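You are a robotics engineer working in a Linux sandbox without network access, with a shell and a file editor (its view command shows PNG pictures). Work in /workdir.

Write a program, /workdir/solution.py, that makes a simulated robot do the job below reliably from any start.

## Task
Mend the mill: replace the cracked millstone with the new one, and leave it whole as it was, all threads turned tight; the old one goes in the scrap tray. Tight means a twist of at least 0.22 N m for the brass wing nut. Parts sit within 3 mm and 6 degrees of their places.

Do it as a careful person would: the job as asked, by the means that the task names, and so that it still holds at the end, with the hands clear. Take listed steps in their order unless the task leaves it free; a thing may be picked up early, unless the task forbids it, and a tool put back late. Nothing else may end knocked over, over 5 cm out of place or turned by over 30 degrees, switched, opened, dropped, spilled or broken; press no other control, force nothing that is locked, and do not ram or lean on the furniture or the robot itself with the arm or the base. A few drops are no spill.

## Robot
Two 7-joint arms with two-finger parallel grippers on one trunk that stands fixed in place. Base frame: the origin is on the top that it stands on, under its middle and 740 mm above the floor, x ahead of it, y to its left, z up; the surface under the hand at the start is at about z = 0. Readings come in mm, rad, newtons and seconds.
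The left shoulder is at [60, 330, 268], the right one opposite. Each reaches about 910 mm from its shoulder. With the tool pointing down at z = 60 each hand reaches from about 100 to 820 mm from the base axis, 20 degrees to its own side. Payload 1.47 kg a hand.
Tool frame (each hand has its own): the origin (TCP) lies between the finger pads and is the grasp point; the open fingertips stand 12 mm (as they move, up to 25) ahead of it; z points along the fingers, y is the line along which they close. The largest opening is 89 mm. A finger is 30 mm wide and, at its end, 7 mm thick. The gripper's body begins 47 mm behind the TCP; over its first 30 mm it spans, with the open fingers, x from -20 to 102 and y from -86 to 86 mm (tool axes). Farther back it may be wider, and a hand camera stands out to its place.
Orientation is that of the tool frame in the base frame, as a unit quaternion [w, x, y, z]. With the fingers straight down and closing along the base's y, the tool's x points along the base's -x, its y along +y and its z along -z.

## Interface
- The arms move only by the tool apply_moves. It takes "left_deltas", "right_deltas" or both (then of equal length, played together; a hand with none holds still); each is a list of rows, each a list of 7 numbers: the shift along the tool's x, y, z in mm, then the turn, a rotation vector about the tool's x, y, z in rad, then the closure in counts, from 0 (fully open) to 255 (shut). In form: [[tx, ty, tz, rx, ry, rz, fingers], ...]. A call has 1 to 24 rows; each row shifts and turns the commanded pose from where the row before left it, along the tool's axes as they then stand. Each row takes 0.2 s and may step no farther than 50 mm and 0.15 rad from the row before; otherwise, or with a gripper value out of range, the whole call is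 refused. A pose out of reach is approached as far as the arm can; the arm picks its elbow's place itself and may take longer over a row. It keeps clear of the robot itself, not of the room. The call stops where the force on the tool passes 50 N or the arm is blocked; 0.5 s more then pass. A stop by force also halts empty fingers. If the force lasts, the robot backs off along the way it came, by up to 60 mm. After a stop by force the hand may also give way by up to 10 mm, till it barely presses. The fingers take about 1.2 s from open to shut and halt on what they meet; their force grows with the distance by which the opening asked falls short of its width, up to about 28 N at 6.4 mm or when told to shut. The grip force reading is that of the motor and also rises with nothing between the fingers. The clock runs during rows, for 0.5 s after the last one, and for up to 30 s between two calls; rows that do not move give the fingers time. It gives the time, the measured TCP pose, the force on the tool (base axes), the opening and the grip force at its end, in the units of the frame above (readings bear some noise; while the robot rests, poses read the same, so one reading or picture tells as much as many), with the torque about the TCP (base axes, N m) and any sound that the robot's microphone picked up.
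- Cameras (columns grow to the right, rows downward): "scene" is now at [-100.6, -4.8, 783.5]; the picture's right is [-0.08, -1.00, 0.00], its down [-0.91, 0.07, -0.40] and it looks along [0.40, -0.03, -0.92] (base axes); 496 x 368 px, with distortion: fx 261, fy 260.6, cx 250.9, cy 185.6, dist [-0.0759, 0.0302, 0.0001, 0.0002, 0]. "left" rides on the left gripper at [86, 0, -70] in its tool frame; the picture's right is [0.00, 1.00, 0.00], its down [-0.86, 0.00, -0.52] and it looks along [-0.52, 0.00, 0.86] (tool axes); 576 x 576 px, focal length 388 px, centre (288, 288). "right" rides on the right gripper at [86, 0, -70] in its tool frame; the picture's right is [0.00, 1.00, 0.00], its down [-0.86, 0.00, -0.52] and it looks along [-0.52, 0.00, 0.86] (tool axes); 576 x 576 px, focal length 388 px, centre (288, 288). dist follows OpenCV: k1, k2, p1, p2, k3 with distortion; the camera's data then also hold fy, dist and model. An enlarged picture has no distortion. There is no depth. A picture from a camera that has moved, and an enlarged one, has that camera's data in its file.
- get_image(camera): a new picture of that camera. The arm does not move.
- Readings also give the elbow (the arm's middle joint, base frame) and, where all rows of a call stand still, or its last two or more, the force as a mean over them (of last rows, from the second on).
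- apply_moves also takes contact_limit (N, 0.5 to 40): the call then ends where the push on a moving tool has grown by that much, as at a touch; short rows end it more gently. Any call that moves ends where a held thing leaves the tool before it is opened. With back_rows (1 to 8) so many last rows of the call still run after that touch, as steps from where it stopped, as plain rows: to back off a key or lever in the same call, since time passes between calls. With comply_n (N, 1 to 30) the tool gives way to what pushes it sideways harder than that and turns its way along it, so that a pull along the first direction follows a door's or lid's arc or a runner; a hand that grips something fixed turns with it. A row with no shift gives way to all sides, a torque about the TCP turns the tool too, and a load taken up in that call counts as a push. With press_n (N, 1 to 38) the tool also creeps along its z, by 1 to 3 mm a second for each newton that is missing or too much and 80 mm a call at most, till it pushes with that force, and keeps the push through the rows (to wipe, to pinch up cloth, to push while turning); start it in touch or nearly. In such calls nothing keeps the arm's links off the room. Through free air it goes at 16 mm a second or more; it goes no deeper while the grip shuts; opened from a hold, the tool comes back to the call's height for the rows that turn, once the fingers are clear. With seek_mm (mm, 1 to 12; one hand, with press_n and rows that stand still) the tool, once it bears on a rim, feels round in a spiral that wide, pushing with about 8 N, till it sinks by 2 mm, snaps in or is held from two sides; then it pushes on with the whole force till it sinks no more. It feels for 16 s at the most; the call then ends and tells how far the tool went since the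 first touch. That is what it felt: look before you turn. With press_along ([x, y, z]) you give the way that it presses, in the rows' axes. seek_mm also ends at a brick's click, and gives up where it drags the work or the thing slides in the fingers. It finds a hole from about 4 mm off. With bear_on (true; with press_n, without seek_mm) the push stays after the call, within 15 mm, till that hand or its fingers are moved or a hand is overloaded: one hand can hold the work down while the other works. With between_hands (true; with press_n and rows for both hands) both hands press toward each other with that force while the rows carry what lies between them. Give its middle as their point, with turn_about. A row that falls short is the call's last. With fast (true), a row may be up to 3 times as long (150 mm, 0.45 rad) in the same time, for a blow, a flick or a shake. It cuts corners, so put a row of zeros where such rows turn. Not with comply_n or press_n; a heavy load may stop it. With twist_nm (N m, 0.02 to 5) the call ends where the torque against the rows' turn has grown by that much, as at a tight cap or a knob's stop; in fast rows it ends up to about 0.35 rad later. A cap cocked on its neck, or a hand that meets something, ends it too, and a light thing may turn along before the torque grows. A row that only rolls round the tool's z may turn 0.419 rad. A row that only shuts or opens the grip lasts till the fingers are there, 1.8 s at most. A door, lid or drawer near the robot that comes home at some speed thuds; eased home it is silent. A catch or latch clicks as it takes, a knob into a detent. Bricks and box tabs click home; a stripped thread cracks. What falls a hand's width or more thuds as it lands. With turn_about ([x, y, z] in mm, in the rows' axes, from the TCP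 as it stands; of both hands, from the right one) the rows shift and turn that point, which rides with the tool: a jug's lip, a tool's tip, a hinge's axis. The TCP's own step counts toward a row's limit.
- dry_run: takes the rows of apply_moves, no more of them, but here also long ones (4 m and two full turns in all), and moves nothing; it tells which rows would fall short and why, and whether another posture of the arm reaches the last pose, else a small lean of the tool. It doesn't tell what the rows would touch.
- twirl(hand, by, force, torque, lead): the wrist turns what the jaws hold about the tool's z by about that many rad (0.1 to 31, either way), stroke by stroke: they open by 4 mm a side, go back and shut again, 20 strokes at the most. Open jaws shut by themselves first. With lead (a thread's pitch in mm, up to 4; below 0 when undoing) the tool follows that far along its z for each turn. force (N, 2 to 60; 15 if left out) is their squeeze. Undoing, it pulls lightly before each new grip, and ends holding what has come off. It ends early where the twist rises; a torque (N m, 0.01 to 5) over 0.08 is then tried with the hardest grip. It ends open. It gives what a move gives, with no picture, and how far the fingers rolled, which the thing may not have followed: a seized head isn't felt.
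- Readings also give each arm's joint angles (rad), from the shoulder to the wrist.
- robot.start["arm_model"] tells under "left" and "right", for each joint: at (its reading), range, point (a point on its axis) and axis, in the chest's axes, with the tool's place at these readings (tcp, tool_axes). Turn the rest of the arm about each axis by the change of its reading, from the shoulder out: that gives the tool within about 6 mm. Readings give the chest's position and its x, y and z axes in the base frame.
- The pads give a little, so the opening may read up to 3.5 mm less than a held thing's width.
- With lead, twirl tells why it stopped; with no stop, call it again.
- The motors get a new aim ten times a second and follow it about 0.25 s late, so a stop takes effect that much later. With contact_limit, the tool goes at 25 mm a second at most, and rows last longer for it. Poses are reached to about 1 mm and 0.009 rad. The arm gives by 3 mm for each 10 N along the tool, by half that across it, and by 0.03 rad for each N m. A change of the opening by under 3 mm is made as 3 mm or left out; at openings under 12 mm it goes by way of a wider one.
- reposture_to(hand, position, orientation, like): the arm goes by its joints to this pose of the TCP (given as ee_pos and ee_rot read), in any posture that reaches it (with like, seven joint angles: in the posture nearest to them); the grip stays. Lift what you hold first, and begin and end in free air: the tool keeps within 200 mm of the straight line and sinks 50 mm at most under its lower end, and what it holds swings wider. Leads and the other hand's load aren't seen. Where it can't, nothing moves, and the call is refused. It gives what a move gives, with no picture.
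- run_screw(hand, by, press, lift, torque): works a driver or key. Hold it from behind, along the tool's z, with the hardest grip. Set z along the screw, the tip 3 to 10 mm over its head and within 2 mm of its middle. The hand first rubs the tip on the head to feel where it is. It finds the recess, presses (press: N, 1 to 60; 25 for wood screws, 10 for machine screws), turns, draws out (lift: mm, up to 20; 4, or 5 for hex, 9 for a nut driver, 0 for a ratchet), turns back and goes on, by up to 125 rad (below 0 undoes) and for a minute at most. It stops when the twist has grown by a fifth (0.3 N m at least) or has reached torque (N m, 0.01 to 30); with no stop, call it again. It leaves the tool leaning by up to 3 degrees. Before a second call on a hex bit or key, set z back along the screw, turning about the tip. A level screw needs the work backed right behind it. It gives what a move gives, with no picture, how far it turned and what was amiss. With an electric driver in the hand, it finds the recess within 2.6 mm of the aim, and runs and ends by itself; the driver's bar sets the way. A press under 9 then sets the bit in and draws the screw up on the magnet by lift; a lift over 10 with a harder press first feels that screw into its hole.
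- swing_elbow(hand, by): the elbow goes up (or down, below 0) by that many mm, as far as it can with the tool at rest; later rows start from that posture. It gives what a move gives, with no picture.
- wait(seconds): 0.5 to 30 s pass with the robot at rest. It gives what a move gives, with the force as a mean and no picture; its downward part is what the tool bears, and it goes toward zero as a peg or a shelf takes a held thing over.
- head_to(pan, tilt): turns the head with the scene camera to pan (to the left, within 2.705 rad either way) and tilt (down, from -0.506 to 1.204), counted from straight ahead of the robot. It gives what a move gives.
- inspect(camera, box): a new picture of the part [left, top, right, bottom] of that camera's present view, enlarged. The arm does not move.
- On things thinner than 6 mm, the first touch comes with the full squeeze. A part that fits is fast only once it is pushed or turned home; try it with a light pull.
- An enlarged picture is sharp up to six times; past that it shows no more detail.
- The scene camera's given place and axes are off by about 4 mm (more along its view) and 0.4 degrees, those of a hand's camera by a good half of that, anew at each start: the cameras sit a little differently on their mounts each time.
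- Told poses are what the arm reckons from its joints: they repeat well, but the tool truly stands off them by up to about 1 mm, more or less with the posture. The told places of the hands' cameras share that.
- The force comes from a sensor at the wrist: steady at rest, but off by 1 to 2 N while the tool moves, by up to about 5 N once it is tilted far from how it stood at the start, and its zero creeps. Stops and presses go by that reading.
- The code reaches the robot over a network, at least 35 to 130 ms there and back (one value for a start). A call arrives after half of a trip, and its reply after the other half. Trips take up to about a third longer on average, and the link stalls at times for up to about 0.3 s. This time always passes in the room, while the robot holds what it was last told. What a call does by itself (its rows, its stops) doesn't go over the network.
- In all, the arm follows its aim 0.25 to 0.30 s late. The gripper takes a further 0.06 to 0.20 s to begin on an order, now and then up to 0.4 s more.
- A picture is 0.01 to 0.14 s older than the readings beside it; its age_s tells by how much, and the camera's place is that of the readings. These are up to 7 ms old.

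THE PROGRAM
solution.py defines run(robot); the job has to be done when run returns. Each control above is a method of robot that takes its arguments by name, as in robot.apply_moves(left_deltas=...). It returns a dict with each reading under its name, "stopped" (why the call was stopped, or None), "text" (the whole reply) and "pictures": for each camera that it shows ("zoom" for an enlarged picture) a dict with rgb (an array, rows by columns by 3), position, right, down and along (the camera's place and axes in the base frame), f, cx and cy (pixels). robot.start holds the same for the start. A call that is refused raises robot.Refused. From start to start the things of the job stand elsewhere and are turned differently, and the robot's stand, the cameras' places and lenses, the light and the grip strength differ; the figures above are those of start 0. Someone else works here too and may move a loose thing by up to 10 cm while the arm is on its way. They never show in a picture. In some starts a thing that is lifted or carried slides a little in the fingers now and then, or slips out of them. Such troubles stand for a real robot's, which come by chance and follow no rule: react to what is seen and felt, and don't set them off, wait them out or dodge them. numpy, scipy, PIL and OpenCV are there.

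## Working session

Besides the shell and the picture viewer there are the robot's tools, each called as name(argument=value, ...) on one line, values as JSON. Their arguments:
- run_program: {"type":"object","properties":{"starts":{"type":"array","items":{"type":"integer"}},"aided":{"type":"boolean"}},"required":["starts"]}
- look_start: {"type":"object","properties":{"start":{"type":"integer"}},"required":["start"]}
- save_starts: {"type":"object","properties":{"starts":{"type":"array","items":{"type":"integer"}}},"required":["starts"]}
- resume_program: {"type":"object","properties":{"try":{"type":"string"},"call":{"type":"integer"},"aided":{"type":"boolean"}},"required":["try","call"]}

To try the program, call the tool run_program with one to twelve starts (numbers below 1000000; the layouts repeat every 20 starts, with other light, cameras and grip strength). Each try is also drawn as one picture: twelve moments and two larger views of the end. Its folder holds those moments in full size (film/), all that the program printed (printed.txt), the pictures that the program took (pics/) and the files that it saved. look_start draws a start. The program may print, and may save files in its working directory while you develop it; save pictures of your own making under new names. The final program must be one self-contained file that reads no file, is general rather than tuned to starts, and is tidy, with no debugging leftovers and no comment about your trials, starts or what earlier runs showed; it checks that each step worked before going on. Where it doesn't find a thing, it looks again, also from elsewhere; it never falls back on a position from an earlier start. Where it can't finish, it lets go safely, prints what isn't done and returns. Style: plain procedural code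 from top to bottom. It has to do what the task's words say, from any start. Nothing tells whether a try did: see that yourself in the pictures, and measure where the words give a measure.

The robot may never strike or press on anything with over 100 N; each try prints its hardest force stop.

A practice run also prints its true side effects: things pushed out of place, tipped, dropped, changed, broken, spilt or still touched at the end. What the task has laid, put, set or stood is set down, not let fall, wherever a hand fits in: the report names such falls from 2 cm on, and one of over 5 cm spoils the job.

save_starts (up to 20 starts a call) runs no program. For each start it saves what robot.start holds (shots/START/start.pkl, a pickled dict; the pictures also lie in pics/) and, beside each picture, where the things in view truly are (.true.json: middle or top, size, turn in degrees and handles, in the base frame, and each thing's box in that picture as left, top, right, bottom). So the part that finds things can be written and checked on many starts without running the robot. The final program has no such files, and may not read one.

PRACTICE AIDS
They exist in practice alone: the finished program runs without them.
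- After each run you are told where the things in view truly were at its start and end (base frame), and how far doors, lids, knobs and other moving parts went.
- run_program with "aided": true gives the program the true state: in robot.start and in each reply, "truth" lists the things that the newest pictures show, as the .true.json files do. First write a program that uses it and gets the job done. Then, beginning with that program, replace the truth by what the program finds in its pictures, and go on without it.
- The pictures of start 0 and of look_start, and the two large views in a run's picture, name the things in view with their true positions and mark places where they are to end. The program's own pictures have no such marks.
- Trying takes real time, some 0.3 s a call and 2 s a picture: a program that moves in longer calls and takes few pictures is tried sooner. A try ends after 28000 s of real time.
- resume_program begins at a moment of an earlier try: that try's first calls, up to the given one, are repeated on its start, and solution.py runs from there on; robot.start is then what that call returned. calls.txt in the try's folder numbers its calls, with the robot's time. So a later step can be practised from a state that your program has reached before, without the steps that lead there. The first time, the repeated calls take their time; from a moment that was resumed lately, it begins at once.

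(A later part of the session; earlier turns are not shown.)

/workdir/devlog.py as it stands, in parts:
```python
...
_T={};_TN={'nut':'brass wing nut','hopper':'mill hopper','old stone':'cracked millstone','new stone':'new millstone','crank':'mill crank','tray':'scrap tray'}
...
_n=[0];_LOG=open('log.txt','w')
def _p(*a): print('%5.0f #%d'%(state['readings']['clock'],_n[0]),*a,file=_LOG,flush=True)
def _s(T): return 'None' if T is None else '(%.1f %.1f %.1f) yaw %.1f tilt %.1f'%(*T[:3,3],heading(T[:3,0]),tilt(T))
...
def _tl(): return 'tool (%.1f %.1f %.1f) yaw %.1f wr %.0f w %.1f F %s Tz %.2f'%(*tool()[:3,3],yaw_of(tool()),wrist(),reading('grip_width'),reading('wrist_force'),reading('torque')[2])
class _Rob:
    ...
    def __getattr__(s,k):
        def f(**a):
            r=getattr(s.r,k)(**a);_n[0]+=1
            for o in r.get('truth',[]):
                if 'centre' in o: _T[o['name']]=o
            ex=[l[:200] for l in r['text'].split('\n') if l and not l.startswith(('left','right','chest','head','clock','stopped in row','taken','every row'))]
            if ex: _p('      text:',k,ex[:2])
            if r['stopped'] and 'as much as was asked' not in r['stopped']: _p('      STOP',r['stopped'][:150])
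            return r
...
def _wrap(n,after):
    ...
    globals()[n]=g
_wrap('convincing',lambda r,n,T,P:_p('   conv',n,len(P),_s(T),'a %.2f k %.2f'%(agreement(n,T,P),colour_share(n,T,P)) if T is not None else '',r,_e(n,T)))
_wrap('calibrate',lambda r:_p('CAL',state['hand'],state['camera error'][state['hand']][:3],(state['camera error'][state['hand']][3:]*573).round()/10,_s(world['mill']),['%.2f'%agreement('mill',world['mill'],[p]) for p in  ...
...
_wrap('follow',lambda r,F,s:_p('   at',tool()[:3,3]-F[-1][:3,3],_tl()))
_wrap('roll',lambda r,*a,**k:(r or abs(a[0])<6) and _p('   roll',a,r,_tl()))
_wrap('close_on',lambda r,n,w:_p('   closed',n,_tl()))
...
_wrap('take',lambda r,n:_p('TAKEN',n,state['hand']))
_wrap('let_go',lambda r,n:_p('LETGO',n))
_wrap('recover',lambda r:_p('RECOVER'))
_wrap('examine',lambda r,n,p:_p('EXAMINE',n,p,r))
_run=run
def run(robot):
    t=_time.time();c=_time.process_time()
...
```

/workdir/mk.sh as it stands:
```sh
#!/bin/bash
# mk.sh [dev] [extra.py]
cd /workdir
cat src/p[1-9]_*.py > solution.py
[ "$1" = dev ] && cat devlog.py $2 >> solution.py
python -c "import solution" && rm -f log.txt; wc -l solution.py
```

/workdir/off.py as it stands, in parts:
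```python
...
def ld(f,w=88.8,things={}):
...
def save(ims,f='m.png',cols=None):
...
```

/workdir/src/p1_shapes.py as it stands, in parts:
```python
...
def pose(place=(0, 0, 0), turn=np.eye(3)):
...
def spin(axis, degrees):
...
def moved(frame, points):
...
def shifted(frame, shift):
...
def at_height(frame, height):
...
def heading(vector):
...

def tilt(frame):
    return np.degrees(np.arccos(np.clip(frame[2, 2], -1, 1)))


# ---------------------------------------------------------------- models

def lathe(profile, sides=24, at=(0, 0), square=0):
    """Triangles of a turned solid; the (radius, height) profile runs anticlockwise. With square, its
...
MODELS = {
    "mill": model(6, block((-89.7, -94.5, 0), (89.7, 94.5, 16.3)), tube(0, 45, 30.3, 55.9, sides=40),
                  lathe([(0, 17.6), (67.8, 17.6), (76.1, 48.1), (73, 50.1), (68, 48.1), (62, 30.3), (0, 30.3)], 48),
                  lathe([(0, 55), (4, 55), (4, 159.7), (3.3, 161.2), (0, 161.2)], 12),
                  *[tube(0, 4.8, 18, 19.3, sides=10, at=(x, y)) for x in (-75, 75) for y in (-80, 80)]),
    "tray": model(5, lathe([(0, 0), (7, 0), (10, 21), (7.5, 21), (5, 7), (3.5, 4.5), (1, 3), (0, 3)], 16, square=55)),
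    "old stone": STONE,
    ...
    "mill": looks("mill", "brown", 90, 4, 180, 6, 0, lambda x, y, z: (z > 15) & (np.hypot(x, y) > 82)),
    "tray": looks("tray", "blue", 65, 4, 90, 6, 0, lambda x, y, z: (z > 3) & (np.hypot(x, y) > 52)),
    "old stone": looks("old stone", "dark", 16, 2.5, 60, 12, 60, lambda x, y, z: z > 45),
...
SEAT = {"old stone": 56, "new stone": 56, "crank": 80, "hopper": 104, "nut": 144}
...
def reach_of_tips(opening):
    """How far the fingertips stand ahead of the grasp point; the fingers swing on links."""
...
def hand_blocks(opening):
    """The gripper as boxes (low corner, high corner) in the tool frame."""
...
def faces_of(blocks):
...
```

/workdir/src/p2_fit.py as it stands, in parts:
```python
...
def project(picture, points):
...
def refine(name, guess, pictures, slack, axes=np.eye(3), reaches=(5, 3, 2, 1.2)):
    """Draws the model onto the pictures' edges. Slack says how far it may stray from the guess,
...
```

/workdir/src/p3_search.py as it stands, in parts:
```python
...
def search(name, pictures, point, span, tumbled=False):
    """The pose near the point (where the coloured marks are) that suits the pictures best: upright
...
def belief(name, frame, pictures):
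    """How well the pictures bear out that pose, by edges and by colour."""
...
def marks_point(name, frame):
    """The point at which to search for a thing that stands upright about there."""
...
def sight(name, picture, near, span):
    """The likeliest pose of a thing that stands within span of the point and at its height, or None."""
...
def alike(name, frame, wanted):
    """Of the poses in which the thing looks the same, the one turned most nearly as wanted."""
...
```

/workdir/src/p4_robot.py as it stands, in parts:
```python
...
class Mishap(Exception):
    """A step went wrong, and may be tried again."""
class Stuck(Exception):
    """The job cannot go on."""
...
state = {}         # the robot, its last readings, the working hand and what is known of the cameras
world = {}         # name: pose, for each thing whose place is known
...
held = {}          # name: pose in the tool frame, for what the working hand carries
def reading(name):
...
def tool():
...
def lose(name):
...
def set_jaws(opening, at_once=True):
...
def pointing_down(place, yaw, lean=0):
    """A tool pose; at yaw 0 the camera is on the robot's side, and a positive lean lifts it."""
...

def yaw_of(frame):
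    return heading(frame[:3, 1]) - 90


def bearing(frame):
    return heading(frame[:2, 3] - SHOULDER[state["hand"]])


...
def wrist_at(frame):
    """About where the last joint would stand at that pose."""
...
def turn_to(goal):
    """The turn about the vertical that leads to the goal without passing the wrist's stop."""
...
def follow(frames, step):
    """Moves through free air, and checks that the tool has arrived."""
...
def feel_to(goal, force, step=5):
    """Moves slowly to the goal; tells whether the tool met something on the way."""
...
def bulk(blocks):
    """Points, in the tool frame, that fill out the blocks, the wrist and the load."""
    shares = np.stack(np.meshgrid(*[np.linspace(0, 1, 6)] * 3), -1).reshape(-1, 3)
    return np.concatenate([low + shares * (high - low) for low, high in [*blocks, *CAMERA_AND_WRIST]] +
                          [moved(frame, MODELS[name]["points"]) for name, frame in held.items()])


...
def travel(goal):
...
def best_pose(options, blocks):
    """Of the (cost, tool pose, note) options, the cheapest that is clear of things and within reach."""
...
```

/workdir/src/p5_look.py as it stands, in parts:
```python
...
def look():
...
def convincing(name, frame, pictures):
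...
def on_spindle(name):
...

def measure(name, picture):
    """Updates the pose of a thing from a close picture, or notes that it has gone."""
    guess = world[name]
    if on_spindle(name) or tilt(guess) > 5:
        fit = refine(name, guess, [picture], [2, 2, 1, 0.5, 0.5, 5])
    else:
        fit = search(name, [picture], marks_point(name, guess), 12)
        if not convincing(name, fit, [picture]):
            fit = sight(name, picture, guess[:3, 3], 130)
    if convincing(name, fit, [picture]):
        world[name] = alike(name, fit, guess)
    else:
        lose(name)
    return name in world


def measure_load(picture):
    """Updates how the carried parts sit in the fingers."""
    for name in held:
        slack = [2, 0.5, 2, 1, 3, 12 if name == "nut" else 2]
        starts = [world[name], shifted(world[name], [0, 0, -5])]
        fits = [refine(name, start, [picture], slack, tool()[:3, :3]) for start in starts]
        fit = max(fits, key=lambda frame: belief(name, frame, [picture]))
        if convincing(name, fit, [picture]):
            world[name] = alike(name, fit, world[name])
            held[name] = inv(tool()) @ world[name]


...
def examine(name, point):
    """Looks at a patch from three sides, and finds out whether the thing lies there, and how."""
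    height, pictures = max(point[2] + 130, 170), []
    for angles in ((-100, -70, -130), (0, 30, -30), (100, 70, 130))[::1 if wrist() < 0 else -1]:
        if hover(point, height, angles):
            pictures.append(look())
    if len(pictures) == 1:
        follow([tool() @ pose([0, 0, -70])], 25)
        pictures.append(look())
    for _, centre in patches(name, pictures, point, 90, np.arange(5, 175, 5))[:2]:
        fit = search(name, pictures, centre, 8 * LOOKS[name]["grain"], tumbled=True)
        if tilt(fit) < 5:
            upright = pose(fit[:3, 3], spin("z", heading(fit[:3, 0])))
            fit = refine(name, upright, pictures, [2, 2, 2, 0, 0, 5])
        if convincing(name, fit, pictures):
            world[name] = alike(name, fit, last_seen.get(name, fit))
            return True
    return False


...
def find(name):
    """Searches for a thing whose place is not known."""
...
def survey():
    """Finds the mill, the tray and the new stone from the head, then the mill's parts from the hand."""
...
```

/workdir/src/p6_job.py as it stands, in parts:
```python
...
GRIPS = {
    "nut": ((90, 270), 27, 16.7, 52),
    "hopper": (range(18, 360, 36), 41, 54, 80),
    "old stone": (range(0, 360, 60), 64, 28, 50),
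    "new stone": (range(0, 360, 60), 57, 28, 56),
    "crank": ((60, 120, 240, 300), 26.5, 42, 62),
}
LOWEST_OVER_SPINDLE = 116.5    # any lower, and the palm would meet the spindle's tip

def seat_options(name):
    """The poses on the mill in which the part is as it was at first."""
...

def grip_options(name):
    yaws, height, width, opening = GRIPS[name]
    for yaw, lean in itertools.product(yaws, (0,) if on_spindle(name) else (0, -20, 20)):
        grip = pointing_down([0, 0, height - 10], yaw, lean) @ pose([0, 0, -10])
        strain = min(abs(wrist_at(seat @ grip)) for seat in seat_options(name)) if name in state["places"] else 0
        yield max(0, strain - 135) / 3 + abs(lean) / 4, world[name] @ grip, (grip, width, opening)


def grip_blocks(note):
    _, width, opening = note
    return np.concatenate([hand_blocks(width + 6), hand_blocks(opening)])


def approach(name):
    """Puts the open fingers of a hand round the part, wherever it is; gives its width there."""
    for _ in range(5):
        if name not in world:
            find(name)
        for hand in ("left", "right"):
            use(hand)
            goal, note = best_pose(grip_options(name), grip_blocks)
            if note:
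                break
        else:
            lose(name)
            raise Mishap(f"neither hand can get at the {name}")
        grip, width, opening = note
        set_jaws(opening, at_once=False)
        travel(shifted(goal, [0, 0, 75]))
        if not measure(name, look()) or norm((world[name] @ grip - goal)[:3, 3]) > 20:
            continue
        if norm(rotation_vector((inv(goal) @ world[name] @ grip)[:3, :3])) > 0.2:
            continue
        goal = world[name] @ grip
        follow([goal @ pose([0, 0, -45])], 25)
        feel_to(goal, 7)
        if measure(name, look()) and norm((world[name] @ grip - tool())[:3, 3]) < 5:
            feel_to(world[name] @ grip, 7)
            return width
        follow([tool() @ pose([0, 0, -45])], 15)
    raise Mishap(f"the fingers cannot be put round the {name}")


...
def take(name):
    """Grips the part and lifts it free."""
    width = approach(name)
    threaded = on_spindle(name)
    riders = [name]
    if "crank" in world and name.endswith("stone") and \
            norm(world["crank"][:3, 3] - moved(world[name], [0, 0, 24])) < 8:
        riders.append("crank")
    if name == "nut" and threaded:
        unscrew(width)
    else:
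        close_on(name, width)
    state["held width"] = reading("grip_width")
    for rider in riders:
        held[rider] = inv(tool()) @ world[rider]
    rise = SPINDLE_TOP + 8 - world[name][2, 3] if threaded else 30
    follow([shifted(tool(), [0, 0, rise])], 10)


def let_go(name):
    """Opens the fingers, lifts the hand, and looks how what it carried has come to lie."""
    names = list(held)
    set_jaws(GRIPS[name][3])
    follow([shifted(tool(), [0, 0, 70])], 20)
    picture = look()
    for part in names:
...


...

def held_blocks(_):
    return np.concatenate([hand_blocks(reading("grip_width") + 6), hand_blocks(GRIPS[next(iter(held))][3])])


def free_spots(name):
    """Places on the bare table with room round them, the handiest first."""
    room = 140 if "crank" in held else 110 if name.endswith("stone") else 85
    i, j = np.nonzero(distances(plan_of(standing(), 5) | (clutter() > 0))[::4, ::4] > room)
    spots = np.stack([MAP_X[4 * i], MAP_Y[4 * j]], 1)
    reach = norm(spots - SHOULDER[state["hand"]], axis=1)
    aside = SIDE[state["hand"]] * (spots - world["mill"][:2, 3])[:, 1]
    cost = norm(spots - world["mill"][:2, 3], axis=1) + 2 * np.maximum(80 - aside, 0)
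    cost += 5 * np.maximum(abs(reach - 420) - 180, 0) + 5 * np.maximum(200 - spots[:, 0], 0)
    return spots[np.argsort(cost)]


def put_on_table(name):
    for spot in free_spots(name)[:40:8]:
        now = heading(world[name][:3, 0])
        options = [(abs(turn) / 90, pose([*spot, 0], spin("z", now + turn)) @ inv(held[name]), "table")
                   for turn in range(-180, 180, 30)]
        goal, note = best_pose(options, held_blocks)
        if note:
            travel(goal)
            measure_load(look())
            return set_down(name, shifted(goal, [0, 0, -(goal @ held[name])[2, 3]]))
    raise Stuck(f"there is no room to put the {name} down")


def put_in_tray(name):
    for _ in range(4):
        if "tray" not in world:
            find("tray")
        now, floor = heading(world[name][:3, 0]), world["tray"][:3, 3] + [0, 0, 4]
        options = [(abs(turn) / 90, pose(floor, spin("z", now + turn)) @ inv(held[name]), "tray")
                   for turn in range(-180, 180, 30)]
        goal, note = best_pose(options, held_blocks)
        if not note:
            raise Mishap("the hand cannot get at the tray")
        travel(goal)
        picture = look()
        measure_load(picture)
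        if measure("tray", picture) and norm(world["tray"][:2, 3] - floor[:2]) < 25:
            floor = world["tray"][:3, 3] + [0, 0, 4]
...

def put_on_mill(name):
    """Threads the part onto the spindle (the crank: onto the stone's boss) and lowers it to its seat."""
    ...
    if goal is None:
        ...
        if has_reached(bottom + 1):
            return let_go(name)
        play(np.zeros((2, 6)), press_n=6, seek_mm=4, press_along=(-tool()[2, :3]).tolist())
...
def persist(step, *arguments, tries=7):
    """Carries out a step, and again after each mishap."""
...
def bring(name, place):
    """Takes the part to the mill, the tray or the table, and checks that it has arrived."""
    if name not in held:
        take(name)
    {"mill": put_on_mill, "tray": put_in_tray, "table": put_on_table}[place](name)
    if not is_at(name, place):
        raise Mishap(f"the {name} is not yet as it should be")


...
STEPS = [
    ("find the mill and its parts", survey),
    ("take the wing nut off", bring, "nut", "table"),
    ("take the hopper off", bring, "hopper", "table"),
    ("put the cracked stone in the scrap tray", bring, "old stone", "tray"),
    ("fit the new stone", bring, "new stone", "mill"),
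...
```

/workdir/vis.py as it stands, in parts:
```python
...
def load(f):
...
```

```bash
cd /workdir && python - <<'E'
def sub(f,a,b):
    s=open(f).read(); assert s.count(a)==1,(f,a,s.count(a)); open(f,'w').write(s.replace(a,b))
def cut(f,a,b,new):
    s=open(f).read(); i=s.index(a); j=s.index(b,i); open(f,'w').write(s[:i]+new+s[j:])
sub('src/p1_shapes.py','lathe([(0, 0), (7, 0), (10, 21), (7.5, 21), (5, 7), (3.5, 4.5), (1, 3), (0, 3)], 16, square=55)','lathe([(0, 0), (9, 0), (12, 21.3), (9.5, 21.3), (7, 7), (5.5, 4.5), (3, 3), (0, 3)], 16, square=53)')
sub('src/p1_shapes.py','(z > 3) & (np.hypot(x, y) > 52)','(z > 2) & (np.hypot(x, y) > 52)')
sub('src/p1_shapes.py','''def tilt(frame):
    return np.degrees(np.arccos(np.clip(frame[2, 2], -1, 1)))
''','''def tilt(frame):
    return np.degrees(np.arccos(np.clip(frame[2, 2], -1, 1)))


def upright(frame, height):
    return pose([*frame[:2, 3], height], spin("z", heading(frame[:3, 0])))
''')
f='src/p4_robot.py'
sub(f,'''[moved(frame, MODELS[name]["points"]) for name, frame in held.items()])''','''[moved(frame, MODELS[name]["skin"]) for name, frame in held.items()])''')
sub(f,'''def yaw_of(frame):
    return heading(frame[:3, 1]) - 90
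''','''def yaw_of(frame):
    return heading(frame[:3, 1]) - 90


def lean_of(frame):
    return heading([-frame[2, 2], frame[2, 0]])
''')
f='src/p5_look.py'
cut(f,'def measure(name','def measure_load','''def best_fit(name, guesses, pictures, slack, axes=np.eye(3)):
    fits = [refine(name, guess, pictures, slack, axes) for guess in guesses]
    return max(fits, key=lambda fit: belief(name, fit, pictures))


def measure(name, picture):
    """Updates the pose of a thing from a close picture, or notes that it has gone."""
    guess = world[name]
    if on_spindle(name):
        fit = best_fit(name, [guess, upright(guess, SEAT[name])], [picture], [2, 2, 1, 0.5, 0.5, 5])
    elif tilt(guess) > 5:
        fit = refine(name, guess, [picture], [2, 2, 0.5, 0.5, 0.5, 5])
    else:
        fit = search(name, [picture], marks_point(name, guess), 12)
        if not convincing(name, fit, [picture]):
            fit = sight(name, picture, guess[:3, 3], 130)
    if convincing(name, fit, [picture]):
        world[name] = alike(name, fit, guess)
    else:
        lose(name)
    return name in world


''')
sub(f,'''        starts = [world[name], shifted(world[name], [0, 0, -5])]
        fits = [refine(name, start, [picture], slack, tool()[:3, :3]) for start in starts]
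        fit = max(fits, key=lambda frame: belief(name, frame, [picture]))
''','''        guesses = [shifted(world[name], [0, 0, -sag]) for sag in (0, 5, 10)]
        fit = best_fit(name, guesses, [picture], slack, tool()[:3, :3])
''')
sub(f,'''            upright = pose(fit[:3, 3], spin("z", heading(fit[:3, 0])))
            fit = refine(name, upright, pictures, [2, 2, 2, 0, 0, 5])''','''            fit = refine(name, upright(fit, fit[2, 3]), pictures, [2, 2, 2, 0, 0, 5])''')
f='src/p6_job.py'
sub(f,'''LOWEST_OVER_SPINDLE =''','''# For a part that has fallen over: where along its axis it is pinched, its width there and the opening.
PINCHES = {"nut": (15.5, 41, 62), "hopper": (27, 55, 80)}
LEANS = (-25, 60)    # how far the hand can lean near the table
LOWEST_OVER_SPINDLE =''')
cut(f,'def grip_options','def grip_blocks','''def standing_grips(name):
    yaws, height, width, opening = GRIPS[name]
    for yaw, lean in itertools.product(yaws, (0,) if on_spindle(name) else (0, -20, 20)):
        grip = pointing_down([0, 0, height - 10], yaw, lean) @ pose([0, 0, -10])
        strain = min(abs(wrist_at(seat @ grip)) for seat in seat_options(name)) if name in state["places"] else 0
        yield max(0, strain - 135) / 3 + abs(lean) / 4, world[name] @ grip, width, opening


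def fallen_grips(name):
    """Grips across a fallen part from which the hand can lean it back towards upright."""
    along, width, opening = PINCHES[name]
    for side, lean in itertools.product((0, 180), np.linspace(*LEANS, 8)):
        frame = pointing_down(moved(world[name], [0, 0, along]), heading(world[name][:3, 2]) + side, lean)
        needed = lean + tilt(world[name]) * (1 if side else -1)
        cost = abs(needed - np.clip(needed, *LEANS)) / 8 + (abs(lean) + abs(np.clip(needed, *LEANS))) / 60
        yield cost, frame @ pose([0, 0, 7 - reach_of_tips(width)]), width, opening


def grip_options(name):
    fallen = name in PINCHES and tilt(world[name]) > 35
    for cost, frame, width, opening in fallen_grips(name) if fallen else standing_grips(name):
        lift = max(0, 0.5 - moved(frame, faces_of(hand_blocks(width)))[..., 2].min())
        frame = shifted(frame, [0, 0, lift])
        if lift < 9:
            yield cost + lift / 3, frame, (inv(world[name]) @ frame, width, opening)


''')
cut(f,'def let_go','def held_blocks','''def let_go(name, height):
    """Opens the fingers, lifts the hand, and looks whether the load has come to rest at that height."""
    names, drop = list(held), world[name][2, 3] - height
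    set_jaws(min(reading("grip_width") + 28, 88))
    for part in names:
        world[part] = upright(world[part], world[part][2, 3] - drop)
    follow([shifted(tool(), [0, 0, 70])], 20)
    picture = look()
    for part in names:
        measure(part, picture)


def set_down(name, goal, floor):
    """Lowers the tool at the goal until the part, or a fingertip, bears on the floor, and lets go."""
    goal = shifted(goal, [0, 0, floor - moved(goal, bulk(hand_blocks(reading("grip_width"))))[:, 2].min()])
    follow([shifted(goal, [0, 0, 25])], 20)
    feel_to(shifted(goal, [0, 0, -8]), 5 if name.endswith("stone") else 3, step=3)
    if tool()[2, 3] > goal[2, 3] + 4:
        feel_to(shifted(goal, [0, 0, -2]), 6, step=2)
    if tool()[2, 3] > goal[2, 3] + 12:
        raise Mishap(f"something is in the way of the {name}")
    let_go(name, floor)


''')
cut(f,'def held_blocks','def free_spots','''def held_blocks(_):
    return np.concatenate([hand_blocks(reading("grip_width") + 6), hand_blocks(min(reading("grip_width") + 28, 88))])


def resting_options(name, spot, floor):
    """Tool poses that stand the part on the spot, as nearly upright as the hand can lean."""
    for yaw in range(0, 360, 30):
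        frame = pose([*spot, 0], spin("z", yaw)) @ inv(held[name])
        lean = np.clip(lean_of(frame), *LEANS)
        frame = frame @ pose(turn=spin("y", lean - lean_of(frame)))
        lowest = moved(frame, bulk(hand_blocks(reading("grip_width"))))[:, 2].min()
        cost = abs(wrist_at(frame)) / 30 if lean > 25 else abs(turn_to(frame)) / 90
        yield cost, shifted(frame, [0, 0, floor - lowest]), floor


''')
cut(f,'def put_on_table','def put_on_mill','''def put_on_table(name):
    for spot in free_spots(name)[:64:8]:
        goal, _ = best_pose(resting_options(name, spot, 0), held_blocks)
        if goal is not None:
            travel(goal)
            measure_load(look())
            return set_down(name, goal, 0)
    raise Stuck(f"there is no room to put the {name} down")


def put_in_tray(name):
    for _ in range(4):
        if "tray" not in world:
            find("tray")
        spot = world["tray"][:2, 3]
        goal, floor = best_pose(resting_options(name, spot, 4), held_blocks)
        if goal is None:
            raise Mishap("the hand cannot get at the tray")
        travel(goal)
        picture = look()
        measure_load(picture)
        if measure("tray", picture) and norm(world["tray"][:2, 3] - spot) < 25:
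            return set_down(name, shifted(goal, (world["tray"] - goal @ held[name])[:3, 3]), floor)
    raise Mishap("the tray is not where it was seen")


''')
sub(f,'''            return let_go(name)''','''            return let_go(name, bottom)''')
sub(f,'''    if name not in held:
        take(name)
    {"mill"''','''    if name not in held:
        take(name)
    if tilt(held[name]) < 150:
        put_on_table(name)
        raise Mishap(f"the {name} had fallen over and had to be stood up first")
    {"mill"''')
sub(f,'''    width = approach(name)
    threaded = on_spindle(name)
''','''    if name == "old stone" and "crank" not in world:
        find("crank")
    width = approach(name)
    threaded = on_spindle(name)
''')
sub(f,'''        if note:
                break''','''        if note:
                break''') if False else None
E
cat > x_drop.py <<'E'
import os
def _truth(n):
    t=_T.get(_TN[n]);return None if t is None else {k:t[k] for k in t if k not in ('name','box')}
def _drops():
    rng=np.random.default_rng(int(state['robot'].start['left_ee_pos'][0]*10))
    for k in range(4):
      for name in ('nut','hopper'):
        if k==0 and name=='nut' or True:
            persist(lambda:name in held or take(name),tries=3)
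        spot=free_spots(name)[0]
        h=rng.uniform(150,230)
        lean=[0,35,55,-25][k]
        travel(pointing_down([*spot,h],bearing(pose([*spot,0]))+180,lean))
        follow([at_height(tool(),h)],20)
        set_jaws(88);lose(name);_p('DROPPED',name,spot,h,lean)
        find(name);_p('FOUND',name,_s(world[name]),_truth(name))
        persist(bring,name,'table',tries=4);_p('PARKED',name,_s(world[name]),_truth(name))
def _place():
    survey()
    persist(bring,'nut','table');persist(bring,'hopper','table');_p('READY')
def _setup(): STEPS[:]=[('p',_place),('d',_drops)]
E
python - <<'E'
s=open('/workdir/devlog.py').read()
s=s.replace("_wrap('let_go',lambda r,n:","_wrap('let_go',lambda r,n,h:").replace("_wrap('convincing',lambda r,n,T,P:_p(","_last=[None]\ndef _once(T): o=_last[0] is not T;_last[0]=T;return o\n_wrap('convincing',lambda r,n,T,P:_once(T) and _p(")
s=s.replace("if ex: _p(","if ex and k!='inspect': _p(").replace("_p('   roll',a,r,_tl())","_p('   roll %.0f'%a[0],r,_tl())")
s=s.replace("_run=run\n","""def _snap():
    _pickle.dump((_n[0],{k:v for k,v in state.items() if k not in('robot','readings')},world,last_seen,held),open('snap_%03d.pkl'%_n[0],'wb'))
_wrap('take',lambda r,n:_snap());_wrap('let_go',lambda r,n,h:_snap());_wrap('survey',lambda r:_snap())
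def _restore(robot,f):
    n,s,w,l,h=_pickle.load(open(f,'rb'));_n[0]=n;state.update(s);state.update(robot=robot,readings=robot.start)
    for a,b in ((world,w),(last_seen,l),(held,h)): a.clear();a.update(b)
_run=run
""")
open('/workdir/devlog.py','w').write(s)
E
./mk.sh dev x_drop.py
```

```text
1439 solution.py
```

run_program(starts=[3,8], aided=true)

```text
start 3: the program ran to its end; ended at 474 s after 317 calls; force stops 0; side effects: none; picture: runs/018_start3/film.png
truly, at the start (base frame, mm): new millstone middle [435.0, -110.0, 24.0], turned -159.0 degrees; mill crank middle [330.0, 55.0, 109.0], turned -90.0 degrees; mill hopper middle [330.0, 60.0, 124.0], turned -90.0 degrees; brass wing nut middle [330.0, 60.0, 155.0], turned -90.0 degrees; cracked millstone middle [330.0, 60.0, 80.0], turned -90.0 degrees; scrap tray top [300.0, 270.0, 4.0], turned -90.0 degrees; scrap tray middle [300.0, 270.0, 11.0], turned -90.0 degrees; corn mill leaflet middle [637.0, -221.0, 133.0], turned -91.0 degrees
truly, at the end (base frame, mm): new millstone middle [435.0, -110.0, 24.0], turned -159.0 degrees; mill crank middle [330.0, 55.0, 109.0], turned -90.0 degrees; mill hopper middle [469.0, 239.0, 20.0], turned 44.0 degrees; brass wing nut middle [533.0, 50.0, 8.0], turned 163.0 degrees; cracked millstone middle [330.0, 60.0, 80.0], turned -90.0 degrees; scrap tray top [299.0, 270.0, 4.0], turned -90.0 degrees; canning jar middle [520.0, 660.0, 63.0], turned -104.0 degrees; corn mill leaflet middle [637.0, -221.0, 133.0], turned -91.0 degrees
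Trying again: the fingers did not close properly on the nut.
Trying again: the fingers did not close properly on the nut.
Trying again: the fingers did not close properly on the nut.
Trying again: the fingers did not close properly on the nut.
Stopped: the same step keeps going wrong. Not done: d.
real 883 cpu 29

start 8: the program ran to its end; ended at 331 s after 223 calls; force stops 0; side effects: none; picture: runs/018_start8/film.png
truly, at the start (base frame, mm): new millstone middle [217.0, -140.0, 24.0], turned -99.0 degrees; mill crank middle [280.0, 55.0, 109.0], turned -90.0 degrees; mill hopper middle [280.0, 60.0, 124.0], turned -90.0 degrees; brass wing nut middle [280.0, 60.0, 155.0], turned -90.0 degrees; cracked millstone middle [280.0, 60.0, 80.0], turned -90.0 degrees; scrap tray top [250.0, 270.0, 4.0], turned -90.0 degrees; corn mill leaflet middle [524.0, -51.0, 133.0], turned -79.0 degrees; scrap tray middle [250.0, 270.0, 11.0], turned -90.0 degrees; canning jar middle [650.0, 460.0, 84.0], turned -76.0 degrees
truly, at the end (base frame, mm): new millstone middle [217.0, -140.0, 24.0], turned -99.0 degrees; mill crank middle [280.0, 55.0, 109.0], turned -90.0 degrees; mill hopper middle [510.0, 259.0, 20.0], turned -90.0 degrees; brass wing nut middle [505.0, 321.0, 12.0], turned -8.0 degrees; cracked millstone middle [280.0, 60.0, 80.0], turned -90.0 degrees; scrap tray top [250.0, 270.0, 4.0], turned -90.0 degrees; canning jar middle [470.0, 660.0, 63.0], turned -104.0 degrees; canning jar middle [650.0, 460.0, 84.0], turned -76.0 degrees; canning jar middle [610.0, 580.0, 63.0], turned -90.0 degrees
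Trying again: neither hand can get at the nut.
Trying again: neither hand can get at the nut.
Trying again: neither hand can get at the nut.
Trying again: neither hand can get at the nut.
Stopped: the same step keeps going wrong. Not done: d.
real 641 cpu 13
```

```bash
cd /workdir && for s in 3 8; do echo == $s; awk '/READY/{f=1} f' runs/018_start$s/log.txt | grep -v "   at \|feel\|text:" | cut -c1-330 | head -60; done
```

```text
== 3
  208 #128 READY
  213 #131    conv nut 1 (510.4 139.6 0.0) yaw 119.4 tilt 0.0 a 0.64 k 0.77 True err [ 2.4 -0.4 -0.5] true yaw 120 tilt 0
  217 #134    conv nut 1 (510.0 139.7 0.0) yaw 119.6 tilt 0.0 a 0.67 k 0.77 True err [ 2.  -0.3 -0.5] true yaw 120 tilt 0
  220 #136    closed nut tool (510.4 139.3 26.4) yaw -150.5 wr 57 w 16.8 F [0.7, 0.2, 0.5] Tz 0.00
  221 #137 TAKEN nut left
  228 #140 DROPPED nut [530 140] 202.59205134570718 0
  243 #152    conv nut 3 (530.2 140.2 -0.2) yaw 69.2 tilt 0.0 a 0.71 k 0.85 True err [ 2.2  0.2 -0.7] true yaw 69 tilt 0
  243 #152 EXAMINE nut [529.9 140.3   8.2] True
  243 #152 FOUND nut (530.2 140.2 -0.2) yaw 69.2 tilt 0.0 {'centre': [528.0, 140.0, 12.0], 'size': [42.0, 17.0, 23.0], 'yaw': -21.0, 'tilt': 0, 'foot_top_z': [0.0, 23.0]}
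  250 #155    conv nut 1 (530.1 140.2 -0.2) yaw 69.3 tilt 0.0 a 0.67 k 0.87 True err [ 2.1  0.2 -0.7] true yaw 69 tilt 0
  255 #158    conv nut 1 (529.8 140.2 -0.2) yaw 68.5 tilt 0.0 a 0.71 k 0.82 True err [ 1.8  0.2 -0.7] true yaw 69 tilt 0
  258 #160    closed nut tool (529.3 140.6 26.2) yaw -201.7 wr 5 w 16.8 F [0.6, -0.4, 1.0] Tz -0.01
  259 #161 TAKEN nut left
  261 #164    conv nut 1 (529.3 141.3 43.5) yaw 62.0 tilt 0.5 a 0.73 k 0.81 True err [ 1.3  0.4 -1. ] true yaw 61 tilt 0
  261 #164    load nut [-1.1 -0.2 27.3] 0.5 -91.9
  268 #169    conv nut 1 (530.8 140.4 0.0) yaw 60.9 tilt 0.0 a 0.72 k 0.85 True err [ 2.8  0.4 -0.5] true yaw 61 tilt 0
  268 #169 LETGO nut
  268 #169 PARKED nut (530.8 140.4 0.0) yaw 60.9 tilt 0.0 {'centre': [528.0, 140.0, 12.0], 'size': [42.0, 17.0, 23.0], 'yaw': -29.0, 'tilt': 0, 'foot_top_z': [0.0, 23.0]}
  272 #172    conv hopper 1 (470.1 239.6 0.0) yaw 1.2 tilt 0.0 a 0.75 k 0.93 True err [ 2.1  0.6 -0. ] true yaw 1 tilt 0
  276 #175    conv hopper 1 (451.9 233.5 0.0) yaw 1.9 tilt 0.0 a 0.08 k 0.00 False err [-66.1 -77.5   0. ] true yaw -4 tilt 0
  276 #175    conv hopper 1 (520.0 311.5 0.0) yaw 1.5 tilt 0.0 a 0.79 k 0.53 True err [ 2.   0.5 -0. ] true yaw -4 tilt 0
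  281 #179    conv hopper 1 (520.4 311.2 0.0) yaw 0.5 tilt 0.0 a 0.74 k 0.93 True err [2.4 0.2 0. ] true yaw -4 tilt 0
  285 #182    conv hopper 1 (520.1 311.1 0.0) yaw -3.2 tilt 0.0 a 0.80 k 0.87 True err [ 2.1  0.1 -0. ] true yaw -4 tilt 0
  288 #184    closed hopper tool (520.1 311.2 40.9) yaw -198.2 wr -15 w 54.0 F [0.4, 0.1, 0.8] Tz 0.00
  290 #185 TAKEN hopper left
  295 #188 DROPPED hopper [470 240] 191.62211427010263 0
  310 #200    conv hopper 3 (398.3 216.9 -0.1) yaw 4.7 tilt 0.0 a 0.72 k 0.88 True err [ 2.3 -0.1 -0.1] true yaw 140 tilt 0
  310 #200 EXAMINE hopper [400.8 214.9  29.5] True
  310 #200 FOUND hopper (398.3 216.9 -0.1) yaw 5.7 tilt 0.0 {'centre': [396.0, 217.0, 20.0], 'size': [56.0, 53.0, 40.0], 'yaw': 50.0, 'tilt': 0, 'foot_top_z': [0.0, 40.0]}
  316 #203    conv hopper 1 (398.3 217.1 -0.1) yaw 0.2 tilt 0.0 a 0.73 k 0.92 True err [ 2.3  0.1 -0.1] true yaw 140 tilt 0
  320 #206    conv hopper 1 (398.1 217.1 -0.1) yaw -0.7 tilt 0.0 a 0.79 k 0.87 True err [ 2.1  0.1 -0.1] true yaw 140 tilt 0
  323 #208    closed hopper tool (398.7 216.7 41.0) yaw -155.6 wr 44 w 55.2 F [-0.1, -0.1, 0.6] Tz -0.01
  325 #209 TAKEN hopper left
  327 #212    conv hopper 1 (470.5 239.2 44.4) yaw 0.7 tilt 0.2 a 0.76 k 0.87 True err [ 1.5  0.2 -0.6] true yaw 135 tilt 0
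  327 #212    load hopper [-0.5  0.8 40.9] 0.2 17.7
  334 #217    conv hopper 1 (470.9 238.8 0.0) yaw 4.1 tilt 0.0 a 0.76 k 0.90 True err [ 1.9 -0.2 -0. ] true yaw 134 tilt 0
  334 #217 LETGO hopper
  334 #217 PARKED hopper (470.9 238.8 0.0) yaw 0.1 tilt 0.0 {'centre': [469.0, 239.0, 20.0], 'size': [56.0, 53.0, 40.0], 'yaw': 44.0, 'tilt': 0, 'foot_top_z': [0.0, 40.0]}
  338 #220    conv nut 1 (530.8 140.4 0.0) yaw 60.4 tilt 0.0 a 0.70 k 0.75 True err [ 2.8  0.4 -0.5] true yaw 61 tilt 0
  342 #223    conv nut 1 (530.5 140.3 0.0) yaw 61.4 tilt 0.0 a 0.69 k 0.79 True err [ 2.5  0.3 -0.5] true yaw 61 tilt 0
  345 #225    closed nut tool (530.8 140.3 27.0) yaw -208.7 wr 3 w 16.8 F [0.2, 0.0, 0.6] Tz 0.00
  346 #226 TAKEN nut left
  352 #229 DROPPED nut [510 120] 150.41779979753537 35
  367 #241    conv nut 3 (583.0 62.9 7.2) yaw -28.8 tilt 88.8 a 0.59 k 0.89 True err [ 3.2  0.5 -0.6] true yaw 237 tilt 90
  367 #241 EXAMINE nut [583.7  69.6   8.2] True
  367 #241 FOUND nut (583.0 62.9 7.2) yaw 151.2 tilt 88.8 {'centre': [586.0, 72.0, 8.0], 'size': [42.0, 17.0, 23.0], 'yaw': 147.0, 'tilt': 90, 'foot_top_z': [-6.0, 22.0]}
  372 #244    conv nut 1 (582.9 63.3 7.1) yaw 148.7 tilt 89.4 a 0.65 k 0.85 True err [ 3.2  0.9 -0.8] true yaw 237 tilt 90
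  376 #247    conv nut 1 (582.9 64.4 7.9) yaw 148.1 tilt 89.6 a 0.71 k 0.41 True err [ 3.3  2.  -0. ] true yaw 237 tilt 90
  379 #249    !! close_on Mishap the fingers did not close properly on the nut tool (596.2 85.1 30.9) yaw -123.4 wr 54 w 13.2 F [1.2, 0.0, 3.6] Tz -0.05
  379 #249    !! take Mishap the fingers did not close properly on the nut tool (596.2 85.1 30.9) yaw -123.4 wr 54 w 13.2 F [1.2, 0.0, 3.6] Tz -0.05
  379 #249    !! take Mishap the fingers did not close properly on the nut tool (596.2 85.1 30.9) yaw -123.4 wr 54 w 13.2 F [1.2, 0.0, 3.6] Tz -0.05
  382 #251 RECOVER
  384 #254    conv nut 1 (582.2 64.4 7.8) yaw 144.6 tilt 89.6 a 0.14 k 0.41 False err [17.   6.7 -0.1] true yaw -80 tilt 90
  402 #268    conv nut 3 (576.5 56.4 7.3) yaw 3.8 tilt 91.9 a 0.59 k 0.83 True err [ 2.4  0.7 -1.1] true yaw -80 tilt 90
  402 #268 EXAMINE nut [576.9  63.9   8.2] True
  408 #271    conv nut 1 (576.1 57.0 6.9) yaw -176.9 tilt 91.9 a 0.67 k 0.85 True err [ 2.2  1.3 -1.5] true yaw -80 tilt 90
  412 #274    conv nut 1 (576.0 57.6 8.1) yaw -173.4 tilt 90.9 a 0.63 k 0.44 True err [ 2.1  2.  -0.1] true yaw -80 tilt 90
  413 #276       STOP stopped in row 2 (left hand): the held thing left the tool; the commanded pose is now the measured one
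  415 #276    !! close_on Mishap the fingers did not close properly on the nut tool (571.7 79.5 29.4) yaw -80.6 wr 82 w 0.0 F [0.3, -0.7, 0.3] Tz 0.00
  415 #276    !! take Mishap the fingers did not close properly on the nut tool (571.7 79.5 29.4) yaw -80.6 wr 82 w 0.0 F [0.3, -0.7, 0.3] Tz 0.00
== 8
  225 #129 READY
  230 #132    conv nut 1 (409.3 239.5 0.0) yaw 151.2 tilt 0.0 a 0.63 k 0.75 True err [ 0.3 -0.5 -0.5] true yaw 152 tilt 0
  235 #135    conv nut 1 (409.9 239.8 0.0) yaw 151.3 tilt 0.0 a 0.68 k 0.80 True err [ 0.9 -0.2 -0.5] true yaw 152 tilt 0
  238 #137    closed nut tool (409.4 239.3 26.5) yaw -118.8 wr 75 w 16.7 F [0.3, 0.0, 0.3] Tz 0.01
  240 #138 TAKEN nut left
  247 #141 DROPPED nut [410 320] 199.9454678841299 0
  263 #153    conv nut 3 (505.4 320.2 0.2) yaw 82.5 tilt 0.0 a 0.67 k 0.79 True err [ 0.4 -0.8 -0.3] true yaw 82 tilt 0
  263 #153 EXAMINE nut [505.5 319.5   8.2] True
  263 #153 FOUND nut (505.4 320.2 0.2) yaw 82.5 tilt 0.0 {'centre': [505.0, 321.0, 12.0], 'size': [42.0, 17.0, 23.0], 'yaw': -8.0, 'tilt': 0, 'foot_top_z': [0.0, 23.0]}
  289 #168 CAL right [-2.4 -1.2 -0.3] [-0.2 -0.1 -0. ] (280.6 59.9 0.0) yaw -0.1 tilt 0.0 ['0.75', '0.66', '0.69', '0.72']
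  289 #168    !! take Mishap neither hand can get at the nut tool (280.2 59.1 270.1) yaw -249.6 wr -128 w 88.9 F [0.2, 0.2, -0.3] Tz 0.01
  289 #168    !! take Mishap neither hand can get at the nut tool (280.2 59.1 270.1) yaw -249.6 wr -128 w 88.9 F [0.2, 0.2, -0.3] Tz 0.01
  293 #170 RECOVER
  301 #181    conv nut 1 (504.7 327.1 0.0) yaw 82.0 tilt 0.0 a 0.63 k 0.85 True err [-0.3  6.1 -0.5] true yaw 82 tilt 0
  305 #185    !! take Mishap neither hand can get at the nut tool (380.3 -339.8 420.3) yaw -181.5 wr -12 w 88.9 F [0.3, -0.1, -0.2] Tz 0.00
  305 #185    !! take Mishap neither hand can get at the nut tool (380.3 -339.8 420.3) yaw -181.5 wr -12 w 88.9 F [0.3, -0.1, -0.2] Tz 0.00
  308 #187 RECOVER
  312 #198    conv nut 1 (504.5 327.0 0.0) yaw 82.8 tilt 0.0 a 0.63 k 0.89 True err [-0.5  6.  -0.5] true yaw 82 tilt 0
  316 #202    !! take Mishap neither hand can get at the nut tool (379.8 -340.5 419.6) yaw -181.5 wr -13 w 88.9 F [0.2, 0.1, -0.1] Tz 0.01
  316 #202    !! take Mishap neither hand can get at the nut tool (379.8 -340.5 419.6) yaw -181.5 wr -13 w 88.9 F [0.2, 0.1, -0.1] Tz 0.01
  319 #204 RECOVER
  322 #215    conv nut 1 (504.6 327.0 0.0) yaw 83.2 tilt 0.0 a 0.63 k 0.87 True err [-0.4  6.  -0.5] true yaw 82 tilt 0
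  326 #219    !! take Mishap neither hand can get at the nut tool (380.4 -340.4 419.9) yaw -181.9 wr -13 w 88.9 F [0.3, 0.2, 0.0] Tz 0.01
  326 #219    !! take Mishap neither hand can get at the nut tool (380.4 -340.4 419.9) yaw -181.9 wr -13 w 88.9 F [0.3, 0.2, 0.0] Tz 0.01
  329 #221 RECOVER
```

```bash
cd /workdir && ls runs/018_start3/pics | grep png | tail -22 | tr '\n' ' '; awk '/#241 FOUND/{f=1} f' runs/018_start3/log.txt | head -12 | cut -c1-170; python - <<'E'
from off import *
fs=sorted(glob.glob('runs/018_start3/pics/*left.png'))
ims=[]
for f in fs:
    p=ld(f,62)
    if norm(p['tool'][:2,3]-[583,66])<40 and p['tool'][2,3]<200:
        print(f,p['tool'][:3,3])
        u,v=project(p,np.array([582,66,8.]));r=int(45*388/norm(p['camera'][:3,3]-[582,66,8]))
        ims.append(cv2.resize(cv2.getRectSubPix(p['rgb'],(2*r,2*r),(u,v)),(330,330),interpolation=cv2.INTER_CUBIC))
save(ims[:12],'m.png',4)
E
```

```text
270_left.png 273_left.png 276_left.png 279_left.png 283_left.png 286_left.png 293_left.png 298_left.png 302_left.png 305_left.png 308_left.png 311_left.png 314_left.png 322_left.png 326_left.png 329_left.png 332_left.png 336_left.png 339_left.png 342_left.png 349_left.png 352_left.png   367 #241 FOUND nut (583.0 62.9 7.2) yaw 151.2 tilt 88.8 {'centre': [586.0, 72.0, 8.0], 'size': [42.0, 17.0, 23.0], 'yaw': 147.0, 'tilt': 90, 'foot_top_z': [-6.0, 22.0]}
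  372 #243    at [0.4 0.5 0.2] tool (595.6 82.3 139.6) yaw -122.9 wr 61 w 61.2 F [0.4, -0.6, 0.6] Tz -0.04
  372 #244    conv nut 1 (582.9 63.3 7.1) yaw 148.7 tilt 89.4 a 0.65 k 0.85 True err [ 3.2  0.9 -0.8] true yaw 237 tilt 90
  374 #245    at [-0.7 -0.5 -0.5] tool (605.4 98.1 68.5) yaw -123.2 wr 56 w 61.2 F [0.5, -0.5, 0.8] Tz -0.04
  376 #246    feel [595.4  82.3  28.4] 7  tool (595.7 82.1 28.4) yaw -123.2 wr 55 w 61.2 F [0.5, -0.8, 0.8] Tz -0.05
  376 #247    conv nut 1 (582.9 64.4 7.9) yaw 148.1 tilt 89.6 a 0.71 k 0.41 True err [ 3.3  2.  -0. ] true yaw 237 tilt 90
  377 #248    feel [595.4  83.6  29.2] 7  tool (595.3 84.3 29.5) yaw -123.4 wr 55 w 61.2 F [0.3, -0.4, 0.6] Tz -0.03
  379 #249    !! close_on Mishap the fingers did not close properly on the nut tool (596.2 85.1 30.9) yaw -123.4 wr 54 w 13.2 F [1.2, 0.0, 3.6] Tz -0.05
  379 #249    !! take Mishap the fingers did not close properly on the nut tool (596.2 85.1 30.9) yaw -123.4 wr 54 w 13.2 F [1.2, 0.0, 3.6] Tz -0.05
  379 #249    !! take Mishap the fingers did not close properly on the nut tool (596.2 85.1 30.9) yaw -123.4 wr 54 w 13.2 F [1.2, 0.0, 3.6] Tz -0.05
  382 #251 RECOVER
  384 #253    at [0.9 0.1 0.4] tool (596.2 83.4 139.8) yaw -123.3 wr 61 w 62.0 F [0.5, -0.8, 0.5] Tz -0.05
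runs/018_start3/pics/283_left.png [596.45  81.86 138.62]
runs/018_start3/pics/286_left.png [596.45  81.83  27.31]
runs/018_start3/pics/293_left.png [596.9   83.3  138.87]
runs/018_start3/pics/311_left.png [573.62  78.54 137.78]
runs/018_start3/pics/314_left.png [573.2   79.3   27.37]
runs/018_start3/pics/322_left.png [573.12  78.84 138.37]
runs/018_start3/pics/339_left.png [549.97  58.16 137.8 ]
runs/018_start3/pics/342_left.png [549.54  58.31  27.75]
runs/018_start3/pics/349_left.png [549.51  59.55 138.25]
runs/018_start3/pics/352_left.png [545.03  60.17  27.84]
```

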